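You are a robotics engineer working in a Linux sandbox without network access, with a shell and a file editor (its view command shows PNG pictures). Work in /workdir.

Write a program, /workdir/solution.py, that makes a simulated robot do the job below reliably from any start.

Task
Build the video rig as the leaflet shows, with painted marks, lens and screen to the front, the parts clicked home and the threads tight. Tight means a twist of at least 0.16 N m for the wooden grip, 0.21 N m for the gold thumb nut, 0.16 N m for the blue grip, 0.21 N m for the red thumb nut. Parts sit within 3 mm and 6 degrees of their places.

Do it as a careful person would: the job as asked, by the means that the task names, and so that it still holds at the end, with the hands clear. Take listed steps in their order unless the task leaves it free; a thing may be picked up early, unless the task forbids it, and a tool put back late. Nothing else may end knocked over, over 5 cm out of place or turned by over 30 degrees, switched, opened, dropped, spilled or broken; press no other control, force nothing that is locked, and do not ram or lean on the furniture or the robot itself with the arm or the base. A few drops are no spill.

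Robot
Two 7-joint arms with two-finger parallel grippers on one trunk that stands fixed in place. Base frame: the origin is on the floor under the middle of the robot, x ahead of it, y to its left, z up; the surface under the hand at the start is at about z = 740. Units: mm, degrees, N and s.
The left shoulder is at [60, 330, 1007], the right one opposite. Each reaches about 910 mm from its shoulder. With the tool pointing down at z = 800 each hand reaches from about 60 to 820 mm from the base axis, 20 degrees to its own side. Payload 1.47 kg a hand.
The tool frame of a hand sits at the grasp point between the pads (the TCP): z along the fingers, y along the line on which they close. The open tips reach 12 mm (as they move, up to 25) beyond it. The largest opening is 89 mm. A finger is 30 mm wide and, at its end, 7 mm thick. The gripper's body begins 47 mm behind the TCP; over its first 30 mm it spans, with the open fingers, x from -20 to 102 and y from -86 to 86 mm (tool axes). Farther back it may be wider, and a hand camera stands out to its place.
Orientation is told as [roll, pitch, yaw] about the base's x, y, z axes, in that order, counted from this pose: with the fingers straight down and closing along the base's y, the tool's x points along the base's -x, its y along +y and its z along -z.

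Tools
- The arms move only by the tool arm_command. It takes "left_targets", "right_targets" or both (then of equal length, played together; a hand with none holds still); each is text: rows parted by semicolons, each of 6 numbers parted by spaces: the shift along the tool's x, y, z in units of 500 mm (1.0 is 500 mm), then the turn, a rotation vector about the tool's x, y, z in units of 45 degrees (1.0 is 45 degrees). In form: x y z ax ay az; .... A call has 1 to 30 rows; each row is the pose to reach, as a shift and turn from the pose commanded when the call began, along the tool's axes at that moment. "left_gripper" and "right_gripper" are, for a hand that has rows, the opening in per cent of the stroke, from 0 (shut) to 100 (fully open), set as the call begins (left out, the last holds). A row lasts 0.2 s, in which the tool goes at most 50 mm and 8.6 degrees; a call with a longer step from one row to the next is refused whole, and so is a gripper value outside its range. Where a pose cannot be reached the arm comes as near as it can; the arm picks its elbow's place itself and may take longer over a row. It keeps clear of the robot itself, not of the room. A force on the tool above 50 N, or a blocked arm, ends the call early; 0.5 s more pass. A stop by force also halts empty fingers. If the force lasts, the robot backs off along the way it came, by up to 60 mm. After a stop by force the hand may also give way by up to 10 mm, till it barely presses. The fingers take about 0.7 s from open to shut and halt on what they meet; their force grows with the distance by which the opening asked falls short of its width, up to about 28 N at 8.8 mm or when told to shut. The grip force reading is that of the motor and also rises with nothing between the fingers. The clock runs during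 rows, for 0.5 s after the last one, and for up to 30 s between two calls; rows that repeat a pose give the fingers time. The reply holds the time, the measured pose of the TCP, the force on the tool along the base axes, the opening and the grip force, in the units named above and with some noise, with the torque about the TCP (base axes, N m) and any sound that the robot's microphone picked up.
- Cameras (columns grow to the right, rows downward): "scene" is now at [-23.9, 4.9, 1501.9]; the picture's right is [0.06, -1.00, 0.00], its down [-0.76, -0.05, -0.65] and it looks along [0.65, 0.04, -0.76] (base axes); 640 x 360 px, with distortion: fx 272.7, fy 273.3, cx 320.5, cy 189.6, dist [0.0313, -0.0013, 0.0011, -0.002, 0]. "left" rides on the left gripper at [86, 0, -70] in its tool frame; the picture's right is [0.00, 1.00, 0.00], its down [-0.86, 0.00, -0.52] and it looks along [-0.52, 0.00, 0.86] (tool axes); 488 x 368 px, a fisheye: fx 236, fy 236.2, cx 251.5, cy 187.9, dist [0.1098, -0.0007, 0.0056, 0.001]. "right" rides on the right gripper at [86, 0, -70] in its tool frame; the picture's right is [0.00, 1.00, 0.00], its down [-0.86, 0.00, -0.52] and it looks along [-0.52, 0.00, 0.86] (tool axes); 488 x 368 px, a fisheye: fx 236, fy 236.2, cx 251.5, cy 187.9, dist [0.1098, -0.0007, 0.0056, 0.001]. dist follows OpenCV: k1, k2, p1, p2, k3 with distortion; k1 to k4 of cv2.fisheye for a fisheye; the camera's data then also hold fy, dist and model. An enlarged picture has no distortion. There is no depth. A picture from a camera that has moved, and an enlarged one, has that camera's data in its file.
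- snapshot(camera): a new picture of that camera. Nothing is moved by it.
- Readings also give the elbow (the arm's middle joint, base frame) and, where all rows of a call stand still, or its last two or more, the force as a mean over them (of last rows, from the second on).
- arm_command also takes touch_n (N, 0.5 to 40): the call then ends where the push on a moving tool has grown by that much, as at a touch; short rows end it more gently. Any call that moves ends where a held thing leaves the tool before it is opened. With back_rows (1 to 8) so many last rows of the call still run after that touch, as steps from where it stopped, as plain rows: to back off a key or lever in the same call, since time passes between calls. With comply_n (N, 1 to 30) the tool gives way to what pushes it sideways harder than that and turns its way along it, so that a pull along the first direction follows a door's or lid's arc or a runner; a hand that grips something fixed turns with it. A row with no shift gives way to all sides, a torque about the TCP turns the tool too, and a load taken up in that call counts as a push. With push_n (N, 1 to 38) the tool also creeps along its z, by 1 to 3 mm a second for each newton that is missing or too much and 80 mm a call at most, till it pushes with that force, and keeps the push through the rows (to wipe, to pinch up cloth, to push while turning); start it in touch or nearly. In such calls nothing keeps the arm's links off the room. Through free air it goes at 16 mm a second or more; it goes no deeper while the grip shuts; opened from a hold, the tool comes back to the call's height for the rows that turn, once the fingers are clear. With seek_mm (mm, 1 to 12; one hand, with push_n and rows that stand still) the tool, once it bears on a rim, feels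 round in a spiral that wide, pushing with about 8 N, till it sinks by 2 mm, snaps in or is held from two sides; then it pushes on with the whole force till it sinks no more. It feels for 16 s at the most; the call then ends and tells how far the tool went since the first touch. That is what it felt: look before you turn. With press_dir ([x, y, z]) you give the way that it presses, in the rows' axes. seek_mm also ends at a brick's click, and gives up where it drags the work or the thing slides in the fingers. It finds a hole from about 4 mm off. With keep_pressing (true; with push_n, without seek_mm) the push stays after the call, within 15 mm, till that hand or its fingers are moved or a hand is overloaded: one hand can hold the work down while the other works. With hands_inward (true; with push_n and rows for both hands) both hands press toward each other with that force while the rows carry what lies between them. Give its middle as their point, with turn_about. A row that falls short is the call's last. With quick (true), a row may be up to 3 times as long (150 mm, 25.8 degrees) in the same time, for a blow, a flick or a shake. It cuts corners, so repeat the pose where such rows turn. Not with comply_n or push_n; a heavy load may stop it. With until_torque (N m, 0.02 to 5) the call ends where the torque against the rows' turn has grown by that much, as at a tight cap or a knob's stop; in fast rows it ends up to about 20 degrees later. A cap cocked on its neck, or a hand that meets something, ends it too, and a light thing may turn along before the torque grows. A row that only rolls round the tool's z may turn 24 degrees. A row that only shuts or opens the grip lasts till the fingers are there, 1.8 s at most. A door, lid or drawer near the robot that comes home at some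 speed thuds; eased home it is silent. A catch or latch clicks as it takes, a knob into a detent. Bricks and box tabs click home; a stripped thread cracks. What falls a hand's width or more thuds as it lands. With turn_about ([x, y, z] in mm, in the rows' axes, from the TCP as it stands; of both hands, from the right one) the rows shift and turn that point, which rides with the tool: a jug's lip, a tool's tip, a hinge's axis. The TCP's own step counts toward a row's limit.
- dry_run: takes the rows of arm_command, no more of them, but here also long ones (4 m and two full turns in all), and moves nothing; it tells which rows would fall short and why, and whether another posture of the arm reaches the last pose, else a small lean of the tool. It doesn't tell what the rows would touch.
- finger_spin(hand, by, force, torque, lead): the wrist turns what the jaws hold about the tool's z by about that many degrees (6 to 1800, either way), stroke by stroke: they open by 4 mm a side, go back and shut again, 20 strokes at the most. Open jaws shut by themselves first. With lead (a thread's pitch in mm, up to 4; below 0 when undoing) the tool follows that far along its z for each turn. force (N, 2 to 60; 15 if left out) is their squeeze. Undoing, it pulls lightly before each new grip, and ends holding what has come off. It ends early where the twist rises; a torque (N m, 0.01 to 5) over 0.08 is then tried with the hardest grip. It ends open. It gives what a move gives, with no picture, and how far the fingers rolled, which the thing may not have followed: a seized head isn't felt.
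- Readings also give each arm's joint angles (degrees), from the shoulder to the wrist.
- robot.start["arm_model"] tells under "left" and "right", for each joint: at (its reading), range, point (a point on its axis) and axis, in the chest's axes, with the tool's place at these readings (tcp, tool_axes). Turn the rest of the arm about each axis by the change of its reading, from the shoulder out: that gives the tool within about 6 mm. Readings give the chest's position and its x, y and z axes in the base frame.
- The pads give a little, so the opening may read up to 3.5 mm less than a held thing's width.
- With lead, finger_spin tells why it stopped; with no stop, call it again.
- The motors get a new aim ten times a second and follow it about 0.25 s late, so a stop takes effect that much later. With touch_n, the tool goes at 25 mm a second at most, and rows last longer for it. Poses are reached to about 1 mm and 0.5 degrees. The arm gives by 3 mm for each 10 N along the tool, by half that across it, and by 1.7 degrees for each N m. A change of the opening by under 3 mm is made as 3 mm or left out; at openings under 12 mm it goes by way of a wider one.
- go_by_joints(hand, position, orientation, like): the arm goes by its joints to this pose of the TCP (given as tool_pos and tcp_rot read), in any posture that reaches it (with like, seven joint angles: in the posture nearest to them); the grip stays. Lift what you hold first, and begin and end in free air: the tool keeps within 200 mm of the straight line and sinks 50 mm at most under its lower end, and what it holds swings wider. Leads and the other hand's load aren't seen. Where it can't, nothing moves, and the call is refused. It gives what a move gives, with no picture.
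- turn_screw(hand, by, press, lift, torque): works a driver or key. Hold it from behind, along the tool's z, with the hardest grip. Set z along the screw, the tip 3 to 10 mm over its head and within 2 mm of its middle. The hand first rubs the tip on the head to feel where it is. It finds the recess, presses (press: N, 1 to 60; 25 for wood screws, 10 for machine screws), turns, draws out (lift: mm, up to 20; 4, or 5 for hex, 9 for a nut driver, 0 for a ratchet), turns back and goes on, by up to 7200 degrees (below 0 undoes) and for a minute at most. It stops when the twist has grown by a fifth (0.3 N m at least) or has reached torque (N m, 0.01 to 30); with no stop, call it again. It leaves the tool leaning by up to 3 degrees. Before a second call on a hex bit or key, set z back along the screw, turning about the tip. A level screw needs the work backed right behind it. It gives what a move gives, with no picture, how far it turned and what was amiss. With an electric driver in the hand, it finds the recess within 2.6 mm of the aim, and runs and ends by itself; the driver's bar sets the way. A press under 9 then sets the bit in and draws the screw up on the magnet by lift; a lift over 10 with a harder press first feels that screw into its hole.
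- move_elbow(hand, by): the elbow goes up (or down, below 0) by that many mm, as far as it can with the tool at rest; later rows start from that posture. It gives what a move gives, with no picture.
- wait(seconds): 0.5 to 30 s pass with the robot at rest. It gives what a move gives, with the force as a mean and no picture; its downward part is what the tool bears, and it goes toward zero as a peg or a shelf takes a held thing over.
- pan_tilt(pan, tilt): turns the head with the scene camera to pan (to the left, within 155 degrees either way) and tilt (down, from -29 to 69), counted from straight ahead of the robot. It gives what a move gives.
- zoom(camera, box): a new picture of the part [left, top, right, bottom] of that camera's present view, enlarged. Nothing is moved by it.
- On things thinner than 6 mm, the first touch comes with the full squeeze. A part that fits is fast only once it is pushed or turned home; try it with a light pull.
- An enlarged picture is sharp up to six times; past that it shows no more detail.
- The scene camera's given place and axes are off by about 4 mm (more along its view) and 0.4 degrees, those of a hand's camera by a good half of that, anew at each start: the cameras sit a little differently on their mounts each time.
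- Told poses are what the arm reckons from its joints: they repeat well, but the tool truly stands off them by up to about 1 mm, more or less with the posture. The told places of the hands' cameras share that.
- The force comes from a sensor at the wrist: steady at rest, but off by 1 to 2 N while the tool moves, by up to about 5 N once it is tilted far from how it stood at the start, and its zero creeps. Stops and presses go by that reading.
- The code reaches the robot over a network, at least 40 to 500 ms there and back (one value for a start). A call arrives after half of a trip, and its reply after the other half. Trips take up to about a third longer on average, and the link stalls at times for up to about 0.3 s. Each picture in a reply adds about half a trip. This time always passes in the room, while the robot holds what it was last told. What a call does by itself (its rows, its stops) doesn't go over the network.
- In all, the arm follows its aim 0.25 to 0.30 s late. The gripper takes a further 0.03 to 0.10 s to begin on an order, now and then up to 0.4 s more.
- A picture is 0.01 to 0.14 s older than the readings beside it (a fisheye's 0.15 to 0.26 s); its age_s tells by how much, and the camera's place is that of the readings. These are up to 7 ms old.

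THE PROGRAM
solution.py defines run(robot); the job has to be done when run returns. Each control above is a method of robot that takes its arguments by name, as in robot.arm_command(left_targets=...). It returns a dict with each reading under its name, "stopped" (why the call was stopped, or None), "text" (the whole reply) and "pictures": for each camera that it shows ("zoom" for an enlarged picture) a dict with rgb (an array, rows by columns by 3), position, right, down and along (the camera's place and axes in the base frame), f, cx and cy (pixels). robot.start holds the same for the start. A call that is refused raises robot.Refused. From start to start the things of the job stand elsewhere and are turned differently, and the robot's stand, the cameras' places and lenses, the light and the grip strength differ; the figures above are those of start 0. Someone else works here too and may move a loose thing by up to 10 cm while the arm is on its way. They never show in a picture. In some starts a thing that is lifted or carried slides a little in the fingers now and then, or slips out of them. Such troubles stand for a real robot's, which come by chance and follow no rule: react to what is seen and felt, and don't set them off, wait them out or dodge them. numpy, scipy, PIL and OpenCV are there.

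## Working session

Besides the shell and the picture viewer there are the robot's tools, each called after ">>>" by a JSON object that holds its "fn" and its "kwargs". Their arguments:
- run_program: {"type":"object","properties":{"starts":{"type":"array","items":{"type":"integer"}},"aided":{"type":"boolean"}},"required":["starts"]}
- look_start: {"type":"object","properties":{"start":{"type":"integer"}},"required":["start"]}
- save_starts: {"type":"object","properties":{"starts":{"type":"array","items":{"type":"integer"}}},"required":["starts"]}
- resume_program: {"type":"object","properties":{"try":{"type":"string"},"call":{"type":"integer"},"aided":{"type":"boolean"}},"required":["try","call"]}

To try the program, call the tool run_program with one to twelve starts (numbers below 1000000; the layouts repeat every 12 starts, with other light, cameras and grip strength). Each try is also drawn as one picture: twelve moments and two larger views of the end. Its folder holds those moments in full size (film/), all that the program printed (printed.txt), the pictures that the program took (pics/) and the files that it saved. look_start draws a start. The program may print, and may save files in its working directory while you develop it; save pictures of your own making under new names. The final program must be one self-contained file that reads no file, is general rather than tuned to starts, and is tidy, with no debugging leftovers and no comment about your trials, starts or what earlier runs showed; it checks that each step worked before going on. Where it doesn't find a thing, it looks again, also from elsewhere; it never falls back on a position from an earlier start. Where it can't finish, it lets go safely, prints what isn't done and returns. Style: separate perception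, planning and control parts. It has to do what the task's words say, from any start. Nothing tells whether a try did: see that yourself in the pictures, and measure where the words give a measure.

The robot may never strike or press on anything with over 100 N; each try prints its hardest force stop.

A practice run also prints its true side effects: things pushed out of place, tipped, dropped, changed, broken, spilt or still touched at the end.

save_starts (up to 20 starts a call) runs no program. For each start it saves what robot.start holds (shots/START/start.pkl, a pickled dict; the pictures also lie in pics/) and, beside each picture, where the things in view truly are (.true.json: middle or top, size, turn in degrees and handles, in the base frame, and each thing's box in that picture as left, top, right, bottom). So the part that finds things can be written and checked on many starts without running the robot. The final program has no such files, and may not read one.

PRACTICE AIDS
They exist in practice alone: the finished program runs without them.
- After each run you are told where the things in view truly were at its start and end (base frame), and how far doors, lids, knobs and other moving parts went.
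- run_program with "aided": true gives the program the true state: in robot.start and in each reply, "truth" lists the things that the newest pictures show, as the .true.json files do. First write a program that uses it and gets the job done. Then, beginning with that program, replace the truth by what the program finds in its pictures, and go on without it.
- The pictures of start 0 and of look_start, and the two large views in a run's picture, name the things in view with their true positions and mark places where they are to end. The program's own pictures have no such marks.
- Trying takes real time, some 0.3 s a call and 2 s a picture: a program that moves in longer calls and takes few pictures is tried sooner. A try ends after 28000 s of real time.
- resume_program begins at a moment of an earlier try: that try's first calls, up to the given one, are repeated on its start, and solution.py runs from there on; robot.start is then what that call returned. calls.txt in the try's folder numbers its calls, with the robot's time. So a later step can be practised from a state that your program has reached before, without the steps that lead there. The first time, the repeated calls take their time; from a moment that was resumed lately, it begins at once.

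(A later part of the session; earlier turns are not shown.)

```bash
cd /workdir && ls && wc -l src/*.py && cat dev.cfg && ls runs | tail -20
```

```text
__pycache__
all4.sh
build.py
data1.py
dbg.py
dcal.py
dd.py
dev.cfg
dev0.py
devrun.py
dkin.py
dmodel.py
e2.py
edit1.py
fit1.py
fit2.py
fits.txt
kin0.py
kv.py
lev.py
lg.sh
log.txt
mosaic.py
p1.py
p2.py
pics
rectg.py
rig.py
runs
s2.pkl
s5.pkl
sheet.py
shots
solution.py
src
start0
stub.py
t1.py
t2.py
t3.py
t4.py
t5.py
t6.py
t7.py
t8.py
tile.py
tl.py
v
   270 src/a_common.py
   246 src/b_parts.py
    66 src/c_robot.py
   195 src/d_perception.py
   504 src/e_finding.py
   112 src/e_tracking.py
   487 src/f_planning.py
   355 src/g_control.py
   516 src/h_job.py
  2751 total
keep=1
012_start22
012_start23
013_start15
014_start15
015_start15
016_start15
017_start15
018_start12
018_start13
018_start14
018_start16
019_start12
019_start13
019_start14
019_start16
020_start0
021_start12
021_start13
021_start14
021_start17
```

```bash
cd /workdir && cat src/a_common.py src/b_parts.py src/c_robot.py
```

```text
"""Builds the video rig of the leaflet with two arms.

The file has five parts: geometry and part models, perception, planning, control, and the job itself.
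Units are mm, N and degrees; a pose is a 4 x 4 matrix. Every part's own frame is the base frame as the
part sits in the finished rig: the front is -x, and z = 0 is its lowest face.
"""
import copy
import itertools
import os
import re
from contextlib import suppress
from dataclasses import dataclass, field
from functools import cached_property, lru_cache, partial

os.environ.setdefault("OPENBLAS_NUM_THREADS", "1")

import cv2
import numpy as np
from scipy.optimize import least_squares
from scipy.spatial import ConvexHull, cKDTree
from scipy.spatial.transform import Rotation

cv2.setNumThreads(1)

X, Y, Z = np.eye(3)
HANDS = ("left", "right")


class Trouble(Exception):
    """A step did not work out; the caller may look again and retry."""


# ======================================================================================================
# Geometry
# ======================================================================================================

def unit(v):
    v = np.asarray(v, float)
    return v / np.maximum(np.linalg.norm(v, axis=-1, keepdims=True), 1e-12)


def rot(vector):
    """Rotation matrices from rotation vectors in degrees."""
    return Rotation.from_rotvec(np.array(vector, float), degrees=True).as_matrix()


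def rotvec(R):
    return Rotation.from_matrix(R).as_rotvec(degrees=True)


def pose(p=(0, 0, 0), R=np.eye(3)):
    p, R = np.asarray(p, float), np.asarray(R, float)
    T = np.zeros(np.broadcast_shapes(p.shape[:-1], R.shape[:-2]) + (4, 4))
    T[..., :3, :3], T[..., :3, 3], T[..., 3, 3] = R, p, 1
    return T


def inv(T):
    R = np.swapaxes(T[..., :3, :3], -1, -2)
    return pose(-(R @ T[..., :3, 3:])[..., 0], R)


def apply(T, points):
    return np.asarray(points) @ np.swapaxes(T[..., :3, :3], -1, -2) + (T[:3, 3] if T.ndim == 2 else T[..., None, :3, 3])


def shifted(T, by):
    return pose(by) @ T


def turned(T, vector, about):
    """The pose turned by a rotation vector (base axes) about a point."""
    R = rot(vector)
    return pose(about - (R @ np.asarray(about)[..., None])[..., 0], R) @ T


def gap(A, B):
    """Distance and angle between two poses."""
    cosine = (np.einsum("...ij,...ij", A[..., :3, :3], B[..., :3, :3]) - 1) / 2
    return np.linalg.norm(A[..., :3, 3] - B[..., :3, 3], axis=-1), np.degrees(np.arccos(np.clip(cosine, -1, 1)))


def angle(a, b):
    return np.degrees(np.arccos(np.clip(np.sum(unit(a) * unit(b), -1), -1, 1)))


def aligning(a, b):
    """The smallest rotation vector that takes direction a to direction b."""
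    axis = np.cross(unit(a), unit(b))
    if np.linalg.norm(axis) < 1e-6:
        axis = np.cross(a, np.eye(3)[np.argmin(np.abs(a))])
    return unit(axis) * angle(a, b)


def between(A, B, shares):
    shares = np.asarray(shares, float)[:, None]
    return pose(A[:3, 3] + shares * (B[:3, 3] - A[:3, 3]), A[:3, :3] @ rot(shares * rotvec(A[:3, :3].T @ B[:3, :3])))


def frame_along(direction):
    """A rotation whose z is the direction."""
    return rot(aligning(Z, direction))


def sphere(count):
    """Evenly spread directions."""
    k = np.arange(count) + 0.5
    z, a = 1 - 2 * k / count, k * np.pi * (3 - 5 ** 0.5)
    return np.c_[np.sqrt(1 - z * z) * np.cos(a), np.sqrt(1 - z * z) * np.sin(a), z]


def thinned(items, count):
    return items[np.linspace(0, len(items) - 1, count).astype(int)]


def box(xs, ys, zs, colour):
    return [(np.array(list(itertools.product(xs, ys, zs)), float), colour)]


def span(size, middle=0.0):
    return middle - size / 2, middle + size / 2


def barrel(axis, middle, rings, colour, sides=24):
    """A convex body of revolution; rings are (place along the axis, radius)."""
    a = np.arange(sides) * 2 * np.pi / sides
    points = [np.insert(np.c_[np.cos(a), np.sin(a)] * r + middle, axis, s, axis=1) for s, r in rings]
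    return [(np.vstack(points), colour)]


def socket(xs, ys, zs, hole_x, hole_y, chamfer, colour):
    """Four walls round a rectangular hole with a chamfered mouth."""
    walls = []
    corners = [(0, 0), (0, 1), (1, 1), (1, 0)]
    for pair in zip(corners, corners[1:] + corners[:1]):
        points = []
        for i, j in pair:
            wide = hole_x[i] + chamfer * (2 * i - 1), hole_y[j] + chamfer * (2 * j - 1)
            points += [(xs[i], ys[j], zs[0]), (xs[i], ys[j], zs[1]), (*wide, zs[1]),
                       (hole_x[i], hole_y[j], zs[1] - chamfer), (hole_x[i], hole_y[j], zs[0])]
        walls.append((np.array(points, float), colour))
    return walls


class Shape:
    """A union of convex pieces. A flat piece is a painted patch; the colour None stands for any."""

    def __init__(self, pieces):
        flat = [np.linalg.svd(v - v.mean(0), compute_uv=False)[2] < 1e-6 for v, _ in pieces]
        self.pieces = [pieces[i] for i in np.argsort(flat, kind="stable")]
        self.solids = len(pieces) - sum(flat)
        self.colours = [c for _, c in self.pieces]
        self.vertices = np.vstack([v for v, _ in self.pieces[:self.solids]])
        self.low, self.high = self.vertices.min(0), self.vertices.max(0)
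        self.middle = (self.low + self.high) / 2
        self.radius = np.linalg.norm(self.vertices - self.middle, axis=1).max()
        planes, edges = [], []
        for index, (v, _) in enumerate(self.pieces):
            own_planes, own_edges = self._hull(v) if index < self.solids else self._patch(v)
            planes.append(own_planes)
            edges += [(v[a], v[b], index, m, n) for a, b, m, n in own_edges]
        self.planes = np.vstack(planes).astype(np.float32)
        self.starts = np.cumsum([0] + [len(p) for p in planes])
        self._sample_edges(edges, max(1.2, self.radius / 80))

    @staticmethod
    def _hull(v):
        hull = ConvexHull(v)
        normals = hull.equations[:, :3]
        edges = []
        for i, j in zip(*np.nonzero(hull.neighbors > np.arange(len(normals))[:, None])):
            other = hull.neighbors[i, j]
            if normals[i] @ normals[other] < 0.9995:
                edges.append((*np.delete(hull.simplices[i], j), normals[i], normals[other]))
        return hull.equations[np.unique(hull.equations.round(3) + 0.0, axis=0, return_index=True)[1]], edges

    @staticmethod
    def _patch(v):
        axes = np.linalg.svd(v - v.mean(0))[2]
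        hull = ConvexHull(v @ axes[:2].T)
        level = v[0] @ axes[2]
        planes = np.vstack([np.c_[hull.equations[:, :2] @ axes[:2], hull.equations[:, 2]],
                            [*axes[2], -level - 0.1], [*-axes[2], level - 0.1]])
        return planes, [(a, b, axes[2], -axes[2]) for a, b in hull.simplices]

    def _sample_edges(self, edges, pitch):
        """Keeps points on the creases, on the borders of colours and on the facets of round faces."""
        a, b, piece, m, n = (np.array(column) for column in zip(*edges))
        length = np.linalg.norm(b - a, axis=1)
        counts = np.maximum(1, np.round(length / pitch)).astype(int)
        k = np.repeat(np.arange(len(a)), counts)
        share = np.concatenate([(np.arange(c) + 0.5) / c for c in counts])
        points, along, piece, m, n = a[k] + share[:, None] * (b - a)[k], unit(b - a)[k], piece[k], m[k], n[k]
        across = np.cross(along, m)
        inside = np.array([self.depths(points + 0.25 * (np.cos(t) * m + np.sin(t) * across)) < 1e-3
                           for t in (np.arange(16) + 0.5) * np.pi / 8])
        filled = inside.any(2).sum(0)
        colours = np.array([str(c) for c in self.colours])
        two_tone = (inside.any(0) & (colours[:self.solids] != colours[piece][:, None])).any(1)
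        crease = np.sum(m * n, 1) < 0.85
        sharp = crease & ((np.abs(filled - 8) > 1) | two_tone) | (piece >= self.solids)
        keep = (filled < 15) & (sharp | ~crease & (filled <= 8))
        self.edge_points, self.edge_along, self.edge_length = points[keep], along[keep], (length / counts)[k][keep]
        self.edge_faces, self.edge_sharp = np.stack([m, n], 1)[keep], sharp[keep]

    def depths(self, points):
        """How far each point is outside each solid piece (a lower bound; negative inside)."""
        planes = self.planes[:self.starts[self.solids]]
        heights = np.asarray(points, np.float32) @ planes[:, :3].T + planes[:, 3]
        return np.maximum.reduceat(heights, self.starts[:self.solids], axis=1)

    def distance(self, points):
        return self.depths(points).min(1)

    def cast(self, origins, directions, painted=False):
        """Where each ray enters each piece; inf if it misses."""
        count = len(self.pieces) if painted else self.solids
        planes, starts = self.planes[:self.starts[count]], self.starts[:count]
        heights = np.atleast_2d(origins).astype(np.float32) @ planes[:, :3].T + planes[:, 3]
        slopes = np.atleast_2d(directions).astype(np.float32) @ planes[:, :3].T
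        slopes[slopes == 0] = 1e-9
        t = -heights / slopes
        entry = np.maximum.reduceat(np.where(slopes < 0, t, np.float32(-np.inf)), starts, axis=1)
        leave = np.minimum.reduceat(np.where(slopes > 0, t, np.float32(np.inf)), starts, axis=1)
        return np.where((entry < leave) & (leave > 0), entry, np.inf)

    def scan(self, R, pitch, painted=False):
        """A depth map, seen against the z of R: its two scales, the heights (nan if empty), the pieces hit."""
        corners = self.vertices @ R
        low, high = corners.min(0), corners.max(0)
        us, vs = (np.linspace(a + 0.2, b - 0.2, int((b - a) / pitch) + 2) for a, b in zip(low[:2], high[:2]))
        origins = np.array(list(itertools.product(us, vs, [high[2] + 1]))) @ R.T
        entry = np.vstack([self.cast(chunk, -R[:, 2], painted) for chunk in np.array_split(origins, len(origins) // 2000 + 1)])
        heights = np.where(np.isfinite(entry.min(1)), high[2] + 1 - entry.min(1), np.nan)
        return us, vs, heights.reshape(len(us), -1), entry.argmin(1).reshape(len(us), -1)

    def surface(self, R, pitch, painted=False):
        """The points seen against the z of R, the piece of each and the area that each stands for."""
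        us, vs, heights, piece = self.scan(R, pitch, painted)
        i, j = np.nonzero(np.isfinite(heights))
        area = (us[-1] - us[0]) * (vs[-1] - vs[0]) / heights.size
        return np.c_[us[i], vs[j], heights[i, j]] @ R.T, piece[i, j], area

    @cached_property
    def skin(self):
        """Points all over the outside, for checking clearances."""
        sides = [self.surface(frame_along(d), 3.5)[0] for d in (X, -X, Y, -Y, Z, -Z)]
        points = np.vstack([self.vertices, self.edge_points[self.edge_sharp][::2]] + sides)
        return points[np.sort(np.unique(np.floor(points / 1.5), axis=0, return_index=True)[1])]

    def hides(self, points, eye):
        """Which points this shape hides from the eye."""
        rays = unit(eye - points)
        offset = self.middle - points
        ahead = np.sum(offset * rays, 1)
        near = (np.sum(offset ** 2, 1) - ahead ** 2 < self.radius ** 2) & (ahead > -self.radius)
        hidden = np.zeros(len(points), bool)
        if near.any():
            entry = self.cast(points[near] + 0.6 * rays[near], rays[near]).min(1)
            hidden[near] = entry < np.linalg.norm(eye - points[near], axis=1)
        return hidden

    def visible_edges(self, eye, most=500):
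        """Indices of edge samples that make a line in a picture from the eye, and the length of each."""
        facing = np.einsum("nkj,nj->nk", self.edge_faces, eye - self.edge_points) > 0
        index = np.nonzero(np.where(self.edge_sharp, facing.any(1), facing[:, 0] != facing[:, 1]))[0]
        step = len(index) // most + 1
        index = index[::step]
        index = index[~self.hides(self.edge_points[index] + 0.1 * self.edge_faces[index].sum(1), eye)]
        return index, self.edge_length[index] * step


# ======================================================================================================
# The kit
# ======================================================================================================

FRONT_X, STUD_X, STUD_Y, SHOE_Y = -48.6, 45.0, 97.2, 161.0
MAT_THICKNESS = 8.0


def disc(axis, middle, place, radius, colour, sides=24):
    return barrel(axis, middle, [(place, radius)], colour, sides)


def shoe(x, y, zs, outer, colour):
    return socket(span(outer, x), span(outer, y), zs, span(15, x), span(15, y), 0.0, colour)


def foot(height):
    return box(span(13.6), span(13.6), (0, height), None)


def plate_model():
    pieces = box(span(168), span(238), (0, 12), "steel")
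    for x, depth, width, top in ((FRONT_X, 52.8, 77.0, 18.8), (STUD_X, 43.0, 57.2, 16.8)):
        pieces += socket(span(depth + 7.6, x), span(width + 7.6), (12, top), span(depth, x), span(width), 0.0, "black")
    for side in (1, -1):
        pieces += barrel(2, (STUD_X, side * STUD_Y), [(12, 3), (25, 3)], None, 12)
        for x, y in itertools.product(range(-70, 70, 15), (60, 75, 90, 105)):
            if y < 80 or x < 25:
                pieces += disc(2, (x, side * y), 12.5, 2.7, "black", 8)
    return pieces


def holder_model():
    pieces = box(span(51.5), span(75.8), (0, 8), "black") + box((-25.75, -22.5), span(55.8), (8, 15.6), "yellow")
    for side in (1, -1):
        pieces += box(span(51.5), (side * 32.5, side * 37.9), (8, 77.5), "black")
        for rib in ((-25.75, -20.5), (-14.5, -3), (3, 14.5), (20.5, 25.75)):
            pieces += box(rib, (side * 27.9, side * 32.5), (8, 77.5), "black")
    return pieces


def release_model():
    return (box(span(41.6), span(55.6), (0, 13.7), "red") + box(span(13.8), span(19.6), (13.7, 18.6), None)
            + box([-21.2], span(16), (6, 11), "white")
            + box(span(34), (15, 25), [13.9], "black") + box(span(34), (-25, -15), [13.9], "black"))


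def camera_model():
    depth = span(39.8)
    prism = np.vstack([box((-22.8, 20.8), span(36.8), [65], None)[0][0], box((-17, 20.8), span(27.4), [79.7], None)[0][0]])
    return (box(depth, span(111.7), (0, 4), "black") + box(depth, span(111.7), (4, 30), "white")
            + socket(depth, (0, 55.85), (30, 65), span(16, 4), span(31, 37), 0.0, "white")
            + socket(depth, (-55.85, 0), (30, 65), span(3.4, 4), span(24.8, -38), 0.0, "white")
            + [(prism, "white")] + shoe(1, 0, (79.7, 85.3), 19.5, None)
            + barrel(0, (0, 34.4), [(-19.9, 25), (-61.5, 25)], "black")
            + barrel(2, (-22, 43), [(1, 9), (4, 12), (55, 12), (61, 7)], "black", 16)
            + box([20.1], span(76), (12, 58), None))


def card_model(size, colour):
    return box(span(size[0]), span(size[1]), (0, size[2]), colour)


def tabbed_model(size, tab, colour):
    return card_model(size, colour) + box(span(size[0]), span(tab[0]), (size[2], tab[1]), colour)


def filter_model(colour):
    glass = disc(0, (0, 39.6), -2.5, 25.3, None) + disc(0, (0, 39.6), 2.5, 25.3, None)
    return tabbed_model((4.8, 63.6, 73.4), (25.5, 91.4), colour) + glass


def hood_model():
    a = np.arange(32) * np.pi / 16
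    c, s = np.cos(a), np.sin(a)
    mouth = 36 * (np.abs(c) ** 3.6 + np.abs(s) ** 3.6) ** (-1 / 3.6)
    flare = np.vstack([np.c_[0 * a - 12, 25.7 * c, 39.8 + 25.7 * s], np.c_[0 * a - 38, mouth * c, 39.8 + mouth * s]])
    return (tabbed_model((4.8, 63.6, 73.5), (25.5, 85.5), "black") + [(flare, "black")]
            + barrel(0, (0, 39.8), [(-12, 25.7), (-2.4, 25.7)], "black") + disc(0, (0, 39.8), 2.5, 23.3, None))


def level_model():
    return (box(span(20.6), span(20.6), (6, 21.7), "lime") + box(span(13.6), span(13.6), (0, 6), None)
            + disc(2, (0, 0), 21.8, 6.1, None, 16))


def grip_model(colour):
    return (barrel(2, (0, 0), [(0, 12.3), (17, 12.3)], None)
            + barrel(2, (0, 0), [(17, 12.8), (28, 14.9), (108, 14.9), (119, 13)], colour)
            + barrel(2, (0, 0), [(119, 12.5), (125, 12.5)], None) + barrel(2, (0, 0), [(125, 3), (146, 3)], None, 12))


def bar_model():
    pieces = box(span(28), span(360), (0, 9.6), "steel")
    for y in (-SHOE_Y, 0, SHOE_Y):
        pieces += shoe(0, y, (9.6, 22.5), 22, "black")
    for side in (1, -1):
        marks = (side * 21, side * 75.5)
        pieces += disc(2, (0, side * STUD_Y), 9.7, 5, None, 16) + box((-14, -6.3), marks, [9.7], "red")
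        pieces += box([-14.1], marks, (1, 9.6), "red")
    return pieces


def nut_model(colour):
    return (barrel(2, (0, 0), [(4, 14.7), (14.7, 14.7)], colour) + barrel(2, (0, 0), [(0, 10), (4, 10)], colour)
            + disc(2, (0, 0), 14.8, 4.3, None, 16) + disc(2, (0, 0), -0.1, 4.3, None, 16))


def mount_model():
    return (socket(span(58), span(30.5), (21.8, 28.4), span(51), span(23), 0.0, "red") + foot(18.3)
            + box(span(58), span(30.5), (18.3, 21.8), "red") + box([-29.3], span(16), (20.5, 26), "white"))


def light_model():
    pieces = (socket(span(33.5), span(75.4), (30, 67.6), span(15.7, 4), span(41), 0.0, "grey") + foot(18.4)
              + box(span(33.5), span(75.4), (18.4, 30), "grey") + box((-25.3, -16.75), span(75.4), (18.4, 21.2), "grey")
              + box([-17], span(61), (22, 63), "leds"))
    for side in (1, -1):
        pieces += box((-22.2, -16.75), (side * 33.6, side * 37.7), (21.2, 67.6), "grey")
        pieces += box((-25.3, -22.2), (side * 30, side * 37.7), (21.2, 67.6), "grey")
    return pieces


def monitor_model():
    return box(span(15.8), span(86.3), (18.6, 74.8), "grey") + box([-8.1], span(78), (24, 70.3), "screen") + foot(18.6)


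def mic_model():
    axis = (0, 16.9)
    return (box(span(49), span(20.5), (0, 25.4), "metal") + barrel(0, axis, [(24.5, 10.4), (50.7, 10.4)], "metal")
            + barrel(0, axis, [(-33.5, 7), (-24.5, 7)], "black") + box(span(10.2, 9.3), span(6.4), [25.7], "black")
            + barrel(0, axis, [(-63.1, 7), (-61, 11.4), (-56, 14.9), (-37, 14.9), (-33.5, 11.3)], "grey"))


@dataclass(eq=False)
class Part:
    """A kind of thing, and how it goes into the rig."""
    name: str
    model: list
    parent: str = None
    seat: tuple = (0, 0, 0)     # its place in the parent's frame
    entry: float = 0.0          # how far it goes into or over its parent
    joint: str = "click"        # "click", "thread" or "slide"
    turns: int = 1              # in how many turns about z it looks the same
    press: tuple = ()           # the point on its top where it is pressed home
    mark: tuple = None          # the box of the mark on its front, its colour, and the share that the colour covers
    tight: float = 0.0          # the twist that its thread needs
    travel: float = 0.0         # how far its thread draws it down
    tender: tuple = ()          # faces (axis, place) that are not to be gripped
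    fixed: bool = False         # it is always found upright

    @cached_property
    def shape(self):
        return Shape(self.model)

    @cached_property
    def bulk(self):
        """Its centre of mass and a guess of its weight."""
        axes = [np.linspace(a, b, 25)[1::2] for a, b in zip(self.shape.low, self.shape.high)]
        grid = np.array(list(itertools.product(*axes)))
        inside = self.shape.distance(grid) < 0
        return grid[inside].mean(0), inside.mean() * np.prod(self.shape.high - self.shape.low) * 1e-5

    @cached_property
    def spins(self):
        """The turns that leave it as it is."""
        return pose(R=rot(np.outer(np.arange(self.turns) * 360 / self.turns, Z)))

    @cached_property
    def twins(self):
        """The half turns after which only its mark tells the difference; no turn comes first."""
        halves = [turned(np.eye(4), 180 * axis, self.shape.middle) for axis in (Z, X, Y)] if self.mark else []
        return [np.eye(4)] + [T for T in halves if np.mean(self.shape.distance(apply(T, self.shape.skin)) > 1) < 0.06]

    @cached_property
    def mark_place(self):
        return np.array([np.mean(limits) for limits in self.mark[0]])

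    @cached_property
    def mark_normal(self):
        return -X if len(self.mark[0][0]) == 1 else Z

    @cached_property
    def faces(self):
        """The ways in which it can lie: its downward direction, and the lean in degrees that topples it."""
        if self.fixed:
            return [(-Z, 90.0)]
        vertices, centre = self.shape.vertices, self.bulk[0]
        found = []
        for *down, offset in np.unique(ConvexHull(vertices).equations.round(4) + 0.0, axis=0):
            R = frame_along(down)
            base = (vertices[vertices @ down + offset > -0.3] - centre) @ R
            room = -ConvexHull(base[:, :2], qhull_options="QJ").equations[:, 2].max()
            found.append((np.array(down), np.degrees(np.arctan2(room, base[:, 2].max()))))
        faces = []
        for down, lean in sorted(found, key=lambda face: -face[1]):
            if lean > 2 and all(angle(self.spins[:, :3, :3] @ down, other).min() > 14 for other, _ in faces):
                faces.append((down, lean))
        return faces


def label(size, colour):
    return ([-size[0] / 2], span(size[1] * 0.6), (size[2] - 16, size[2] - 6)), colour, 0.15


ORANGE, TEAL, CARD = (14.6, 29.7, 43.7), (14.4, 39.5, 47.5), (2.1, 23.8, 31.7)
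ROUND = 24
PLATE = Part("base plate", plate_model(), fixed=True)
KIT = [
    Part("filter holder", holder_model(), "base plate", (FRONT_X, 0, 12), 7.5,
         press=(0, 0, 8), mark=(([-25.75], span(50), (9, 14.5)), "yellow", 0.9)),
    Part("release plate", release_model(), "base plate", (STUD_X, 0, 12), 5.5,
         press=(0, 0, 19), mark=(([-21.2], span(13), (7, 10)), "white", 0.9)),
    Part("camera", camera_model(), "release plate", (0, 0, 14), 5, press=(1, 0, 86)),
    Part("orange battery", card_model(ORANGE, "orange"), "camera", (4, 37, 31), 34,
         press=(0, 0, 44), mark=label(ORANGE, "black")),
    Part("bubble level", level_model(), "camera", (1, 0, 80), 6, turns=4, press=(0, 0, 22)),
    Part("memory card", card_model(CARD, "blue"), "camera", (4, -38, 43), 22,
         press=(0, 0, 32), mark=label(CARD, "white")),
    Part("purple filter", filter_model("purple"), "filter holder", (17.5, 0, 8), 70, "slide", turns=2, press=(0, 0, 92)),
    Part("yellow filter", filter_model("yellow"), "filter holder", (0, 0, 8), 70, "slide", turns=2, press=(0, 0, 92)),
    Part("lens hood", hood_model(), "filter holder", (-17.5, 0, 8), 70, "slide", press=(0, 0, 86), tender=[(0, -38.0)]),
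    Part("wooden grip", grip_model("brown"), "base plate", (STUD_X, STUD_Y, 12), 13, "thread", ROUND, tight=0.16, travel=6),
    Part("blue grip", grip_model("blue"), "base plate", (STUD_X, -STUD_Y, 12), 13, "thread", ROUND, tight=0.16, travel=6),
    Part("top bar", bar_model(), "base plate", (STUD_X, 0, 137), 21, "slide",
         press=(0, 0, 23), mark=(((-13, -7.5), (25, 72), [9.7]), "red", 0.9)),
    Part("gold thumb nut", nut_model("gold"), "top bar", (0, STUD_Y, 10), 11.5, "thread", ROUND, tight=0.21, travel=8),
    Part("red thumb nut", nut_model("red"), "top bar", (0, -STUD_Y, 10), 11.5, "thread", ROUND, tight=0.21, travel=8),
    Part("mic mount", mount_model(), "top bar", (0, SHOE_Y, 10), 13,
         press=(0, 0, 22), mark=(([-29.3], span(12), (21.5, 25)), "white", 0.9)),
    Part("LED light", light_model(), "top bar", (0, 0, 10), 13, press=(0, 0, 68)),
    Part("monitor", monitor_model(), "top bar", (0, -SHOE_Y, 10), 13,
         press=(0, 0, 75), mark=(([-8.1], span(70), (28, 66)), "screen", 0.9)),
    Part("diffuser", tabbed_model((3.9, 65.4, 45), (23.5, 61.5), "white"), "LED light", (-19.5, 0, 21.2), 46, "slide",
         turns=2, press=(0, 0, 62)),
    Part("teal battery", card_model(TEAL, "teal"), "LED light", (4, 0, 32), 36,
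         press=(0, 0, 48), mark=label(TEAL, "white")),
    Part("microphone", mic_model(), "mic mount", (0, 0, 21.8), 6.6, press=(0, 0, 26),
         tender=[(0, -63.1), (1, 14.9), (2, 31.8)]),
]
PARTS = {part.name: part for part in [PLATE] + KIT}
BAR = PARTS["top bar"]
LEAFLET = Part("leaflet", [(np.array([(x, y, z) for y in span(425) for x, z in ((0, 0), (160, 0), (160, 260))], float), "white")],
               fixed=True)


# ======================================================================================================
# The robot's build
# ======================================================================================================

DOWN = np.diag([-1.0, 1.0, -1.0])       # the tool's axes at roll, pitch and yaw 0
SIDE = {"left": 1, "right": -1}
OTHER = {"left": "right", "right": "left"}
STROKE = 89.0
ARM_LENGTH, HAND_LENGTH, WRIST_OFFSET = 648.8, 247.0, 76.0
HAND_CAMERA = pose((86, 0, -70), np.array([[0, 1, 0], [-0.8555, 0, -0.5178], [-0.5178, 0, 0.8555]]).T)


def shoulder(hand):
    return np.array([60.0, 330.0 * SIDE[hand], 1007.0])


def upright_tool(position, yaw):
    """The tool pointing straight down."""
    return pose(position, rot(np.multiply.outer(yaw, Z)) @ DOWN)


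def lean(T):
    return angle(T[..., :3, 2], -Z)


def posture(hand, T):
    """For tool poses: how much farther the arm could stretch, the roll of its last joint, and its wrist."""
    away = np.einsum("...ji,...j", T[..., :3, :3], T[..., :3, 3] - shoulder(hand))
    radial = np.hypot(away[..., 0], away[..., 1])
    slack = ARM_LENGTH - np.hypot(away[..., 2] - HAND_LENGTH, radial - WRIST_OFFSET)
    local = -WRIST_OFFSET * unit(away * [1, 1, 0]) - HAND_LENGTH * Z
    wrist = T[..., :3, 3] + np.einsum("...ij,...j", T[..., :3, :3], local)
    return slack, np.degrees(np.arctan2(away[..., 1], away[..., 0])), wrist


def reaches(hand, T, slack=12.0, roll=152.0):
    spare, turn, wrist = posture(hand, T)
    apart = np.linalg.norm((wrist - shoulder(OTHER[hand]))[..., :2], axis=-1) > 225 + slack
    apart &= (wrist[..., 0] > 130) | (np.abs(wrist[..., 1]) > 400)
    return (spare > slack) & (spare < 400) & (np.abs(turn) < roll) & (wrist[..., 2] > 880) & (lean(T) < 66) & apart


def fingertip(opening):
    """How far the fingertips reach beyond the tool's origin."""
    return 25.3 - 55 * (1 - np.sqrt(1 - ((np.minimum(opening, STROKE) / 2 - 9) / 55) ** 2))


def finger_boxes(opening):
    """The fingers and the palm as boxes (low and high corner) in the half y > 0 of the tool's frame."""
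    tip, half, knee = fingertip(opening), opening / 2, 51 + 0.42 * opening
    return np.array([[(-15, half, tip - 40), (15, half + 6.5, tip)],
                     [(-7.5, half, tip - 40), (7.5, half + 12.5, tip - 8.5)],
                     [(-14, half + 1.5, tip - 60), (14, half + 16, tip - 38)],
                     [(-14, -1, -62), (14, half + 2, tip - 58)],
                     [(-8, half + 12, -90), (8, (half + 16 + knee) / 2, tip - 48)],
                     [(-8, half + 12, -90), (8, knee, -32 - 0.3 * opening)],
                     [(-22, -1, -150), (22, 52, -45)]])


def hand_boxes(opening):
    """The whole hand with its camera and flange."""
    return np.vstack([finger_boxes(opening),
                      [[(-37, -1, -150), (37, 52, -75)], [(-57, -1, -118), (-30, 22, -80)], [(70, -1, -100), (112, 15, -60)],
                       [(30, -1, -122), (86, 15, -85)], [(-42, -1, -290), (42, 42, -150)]]])
```

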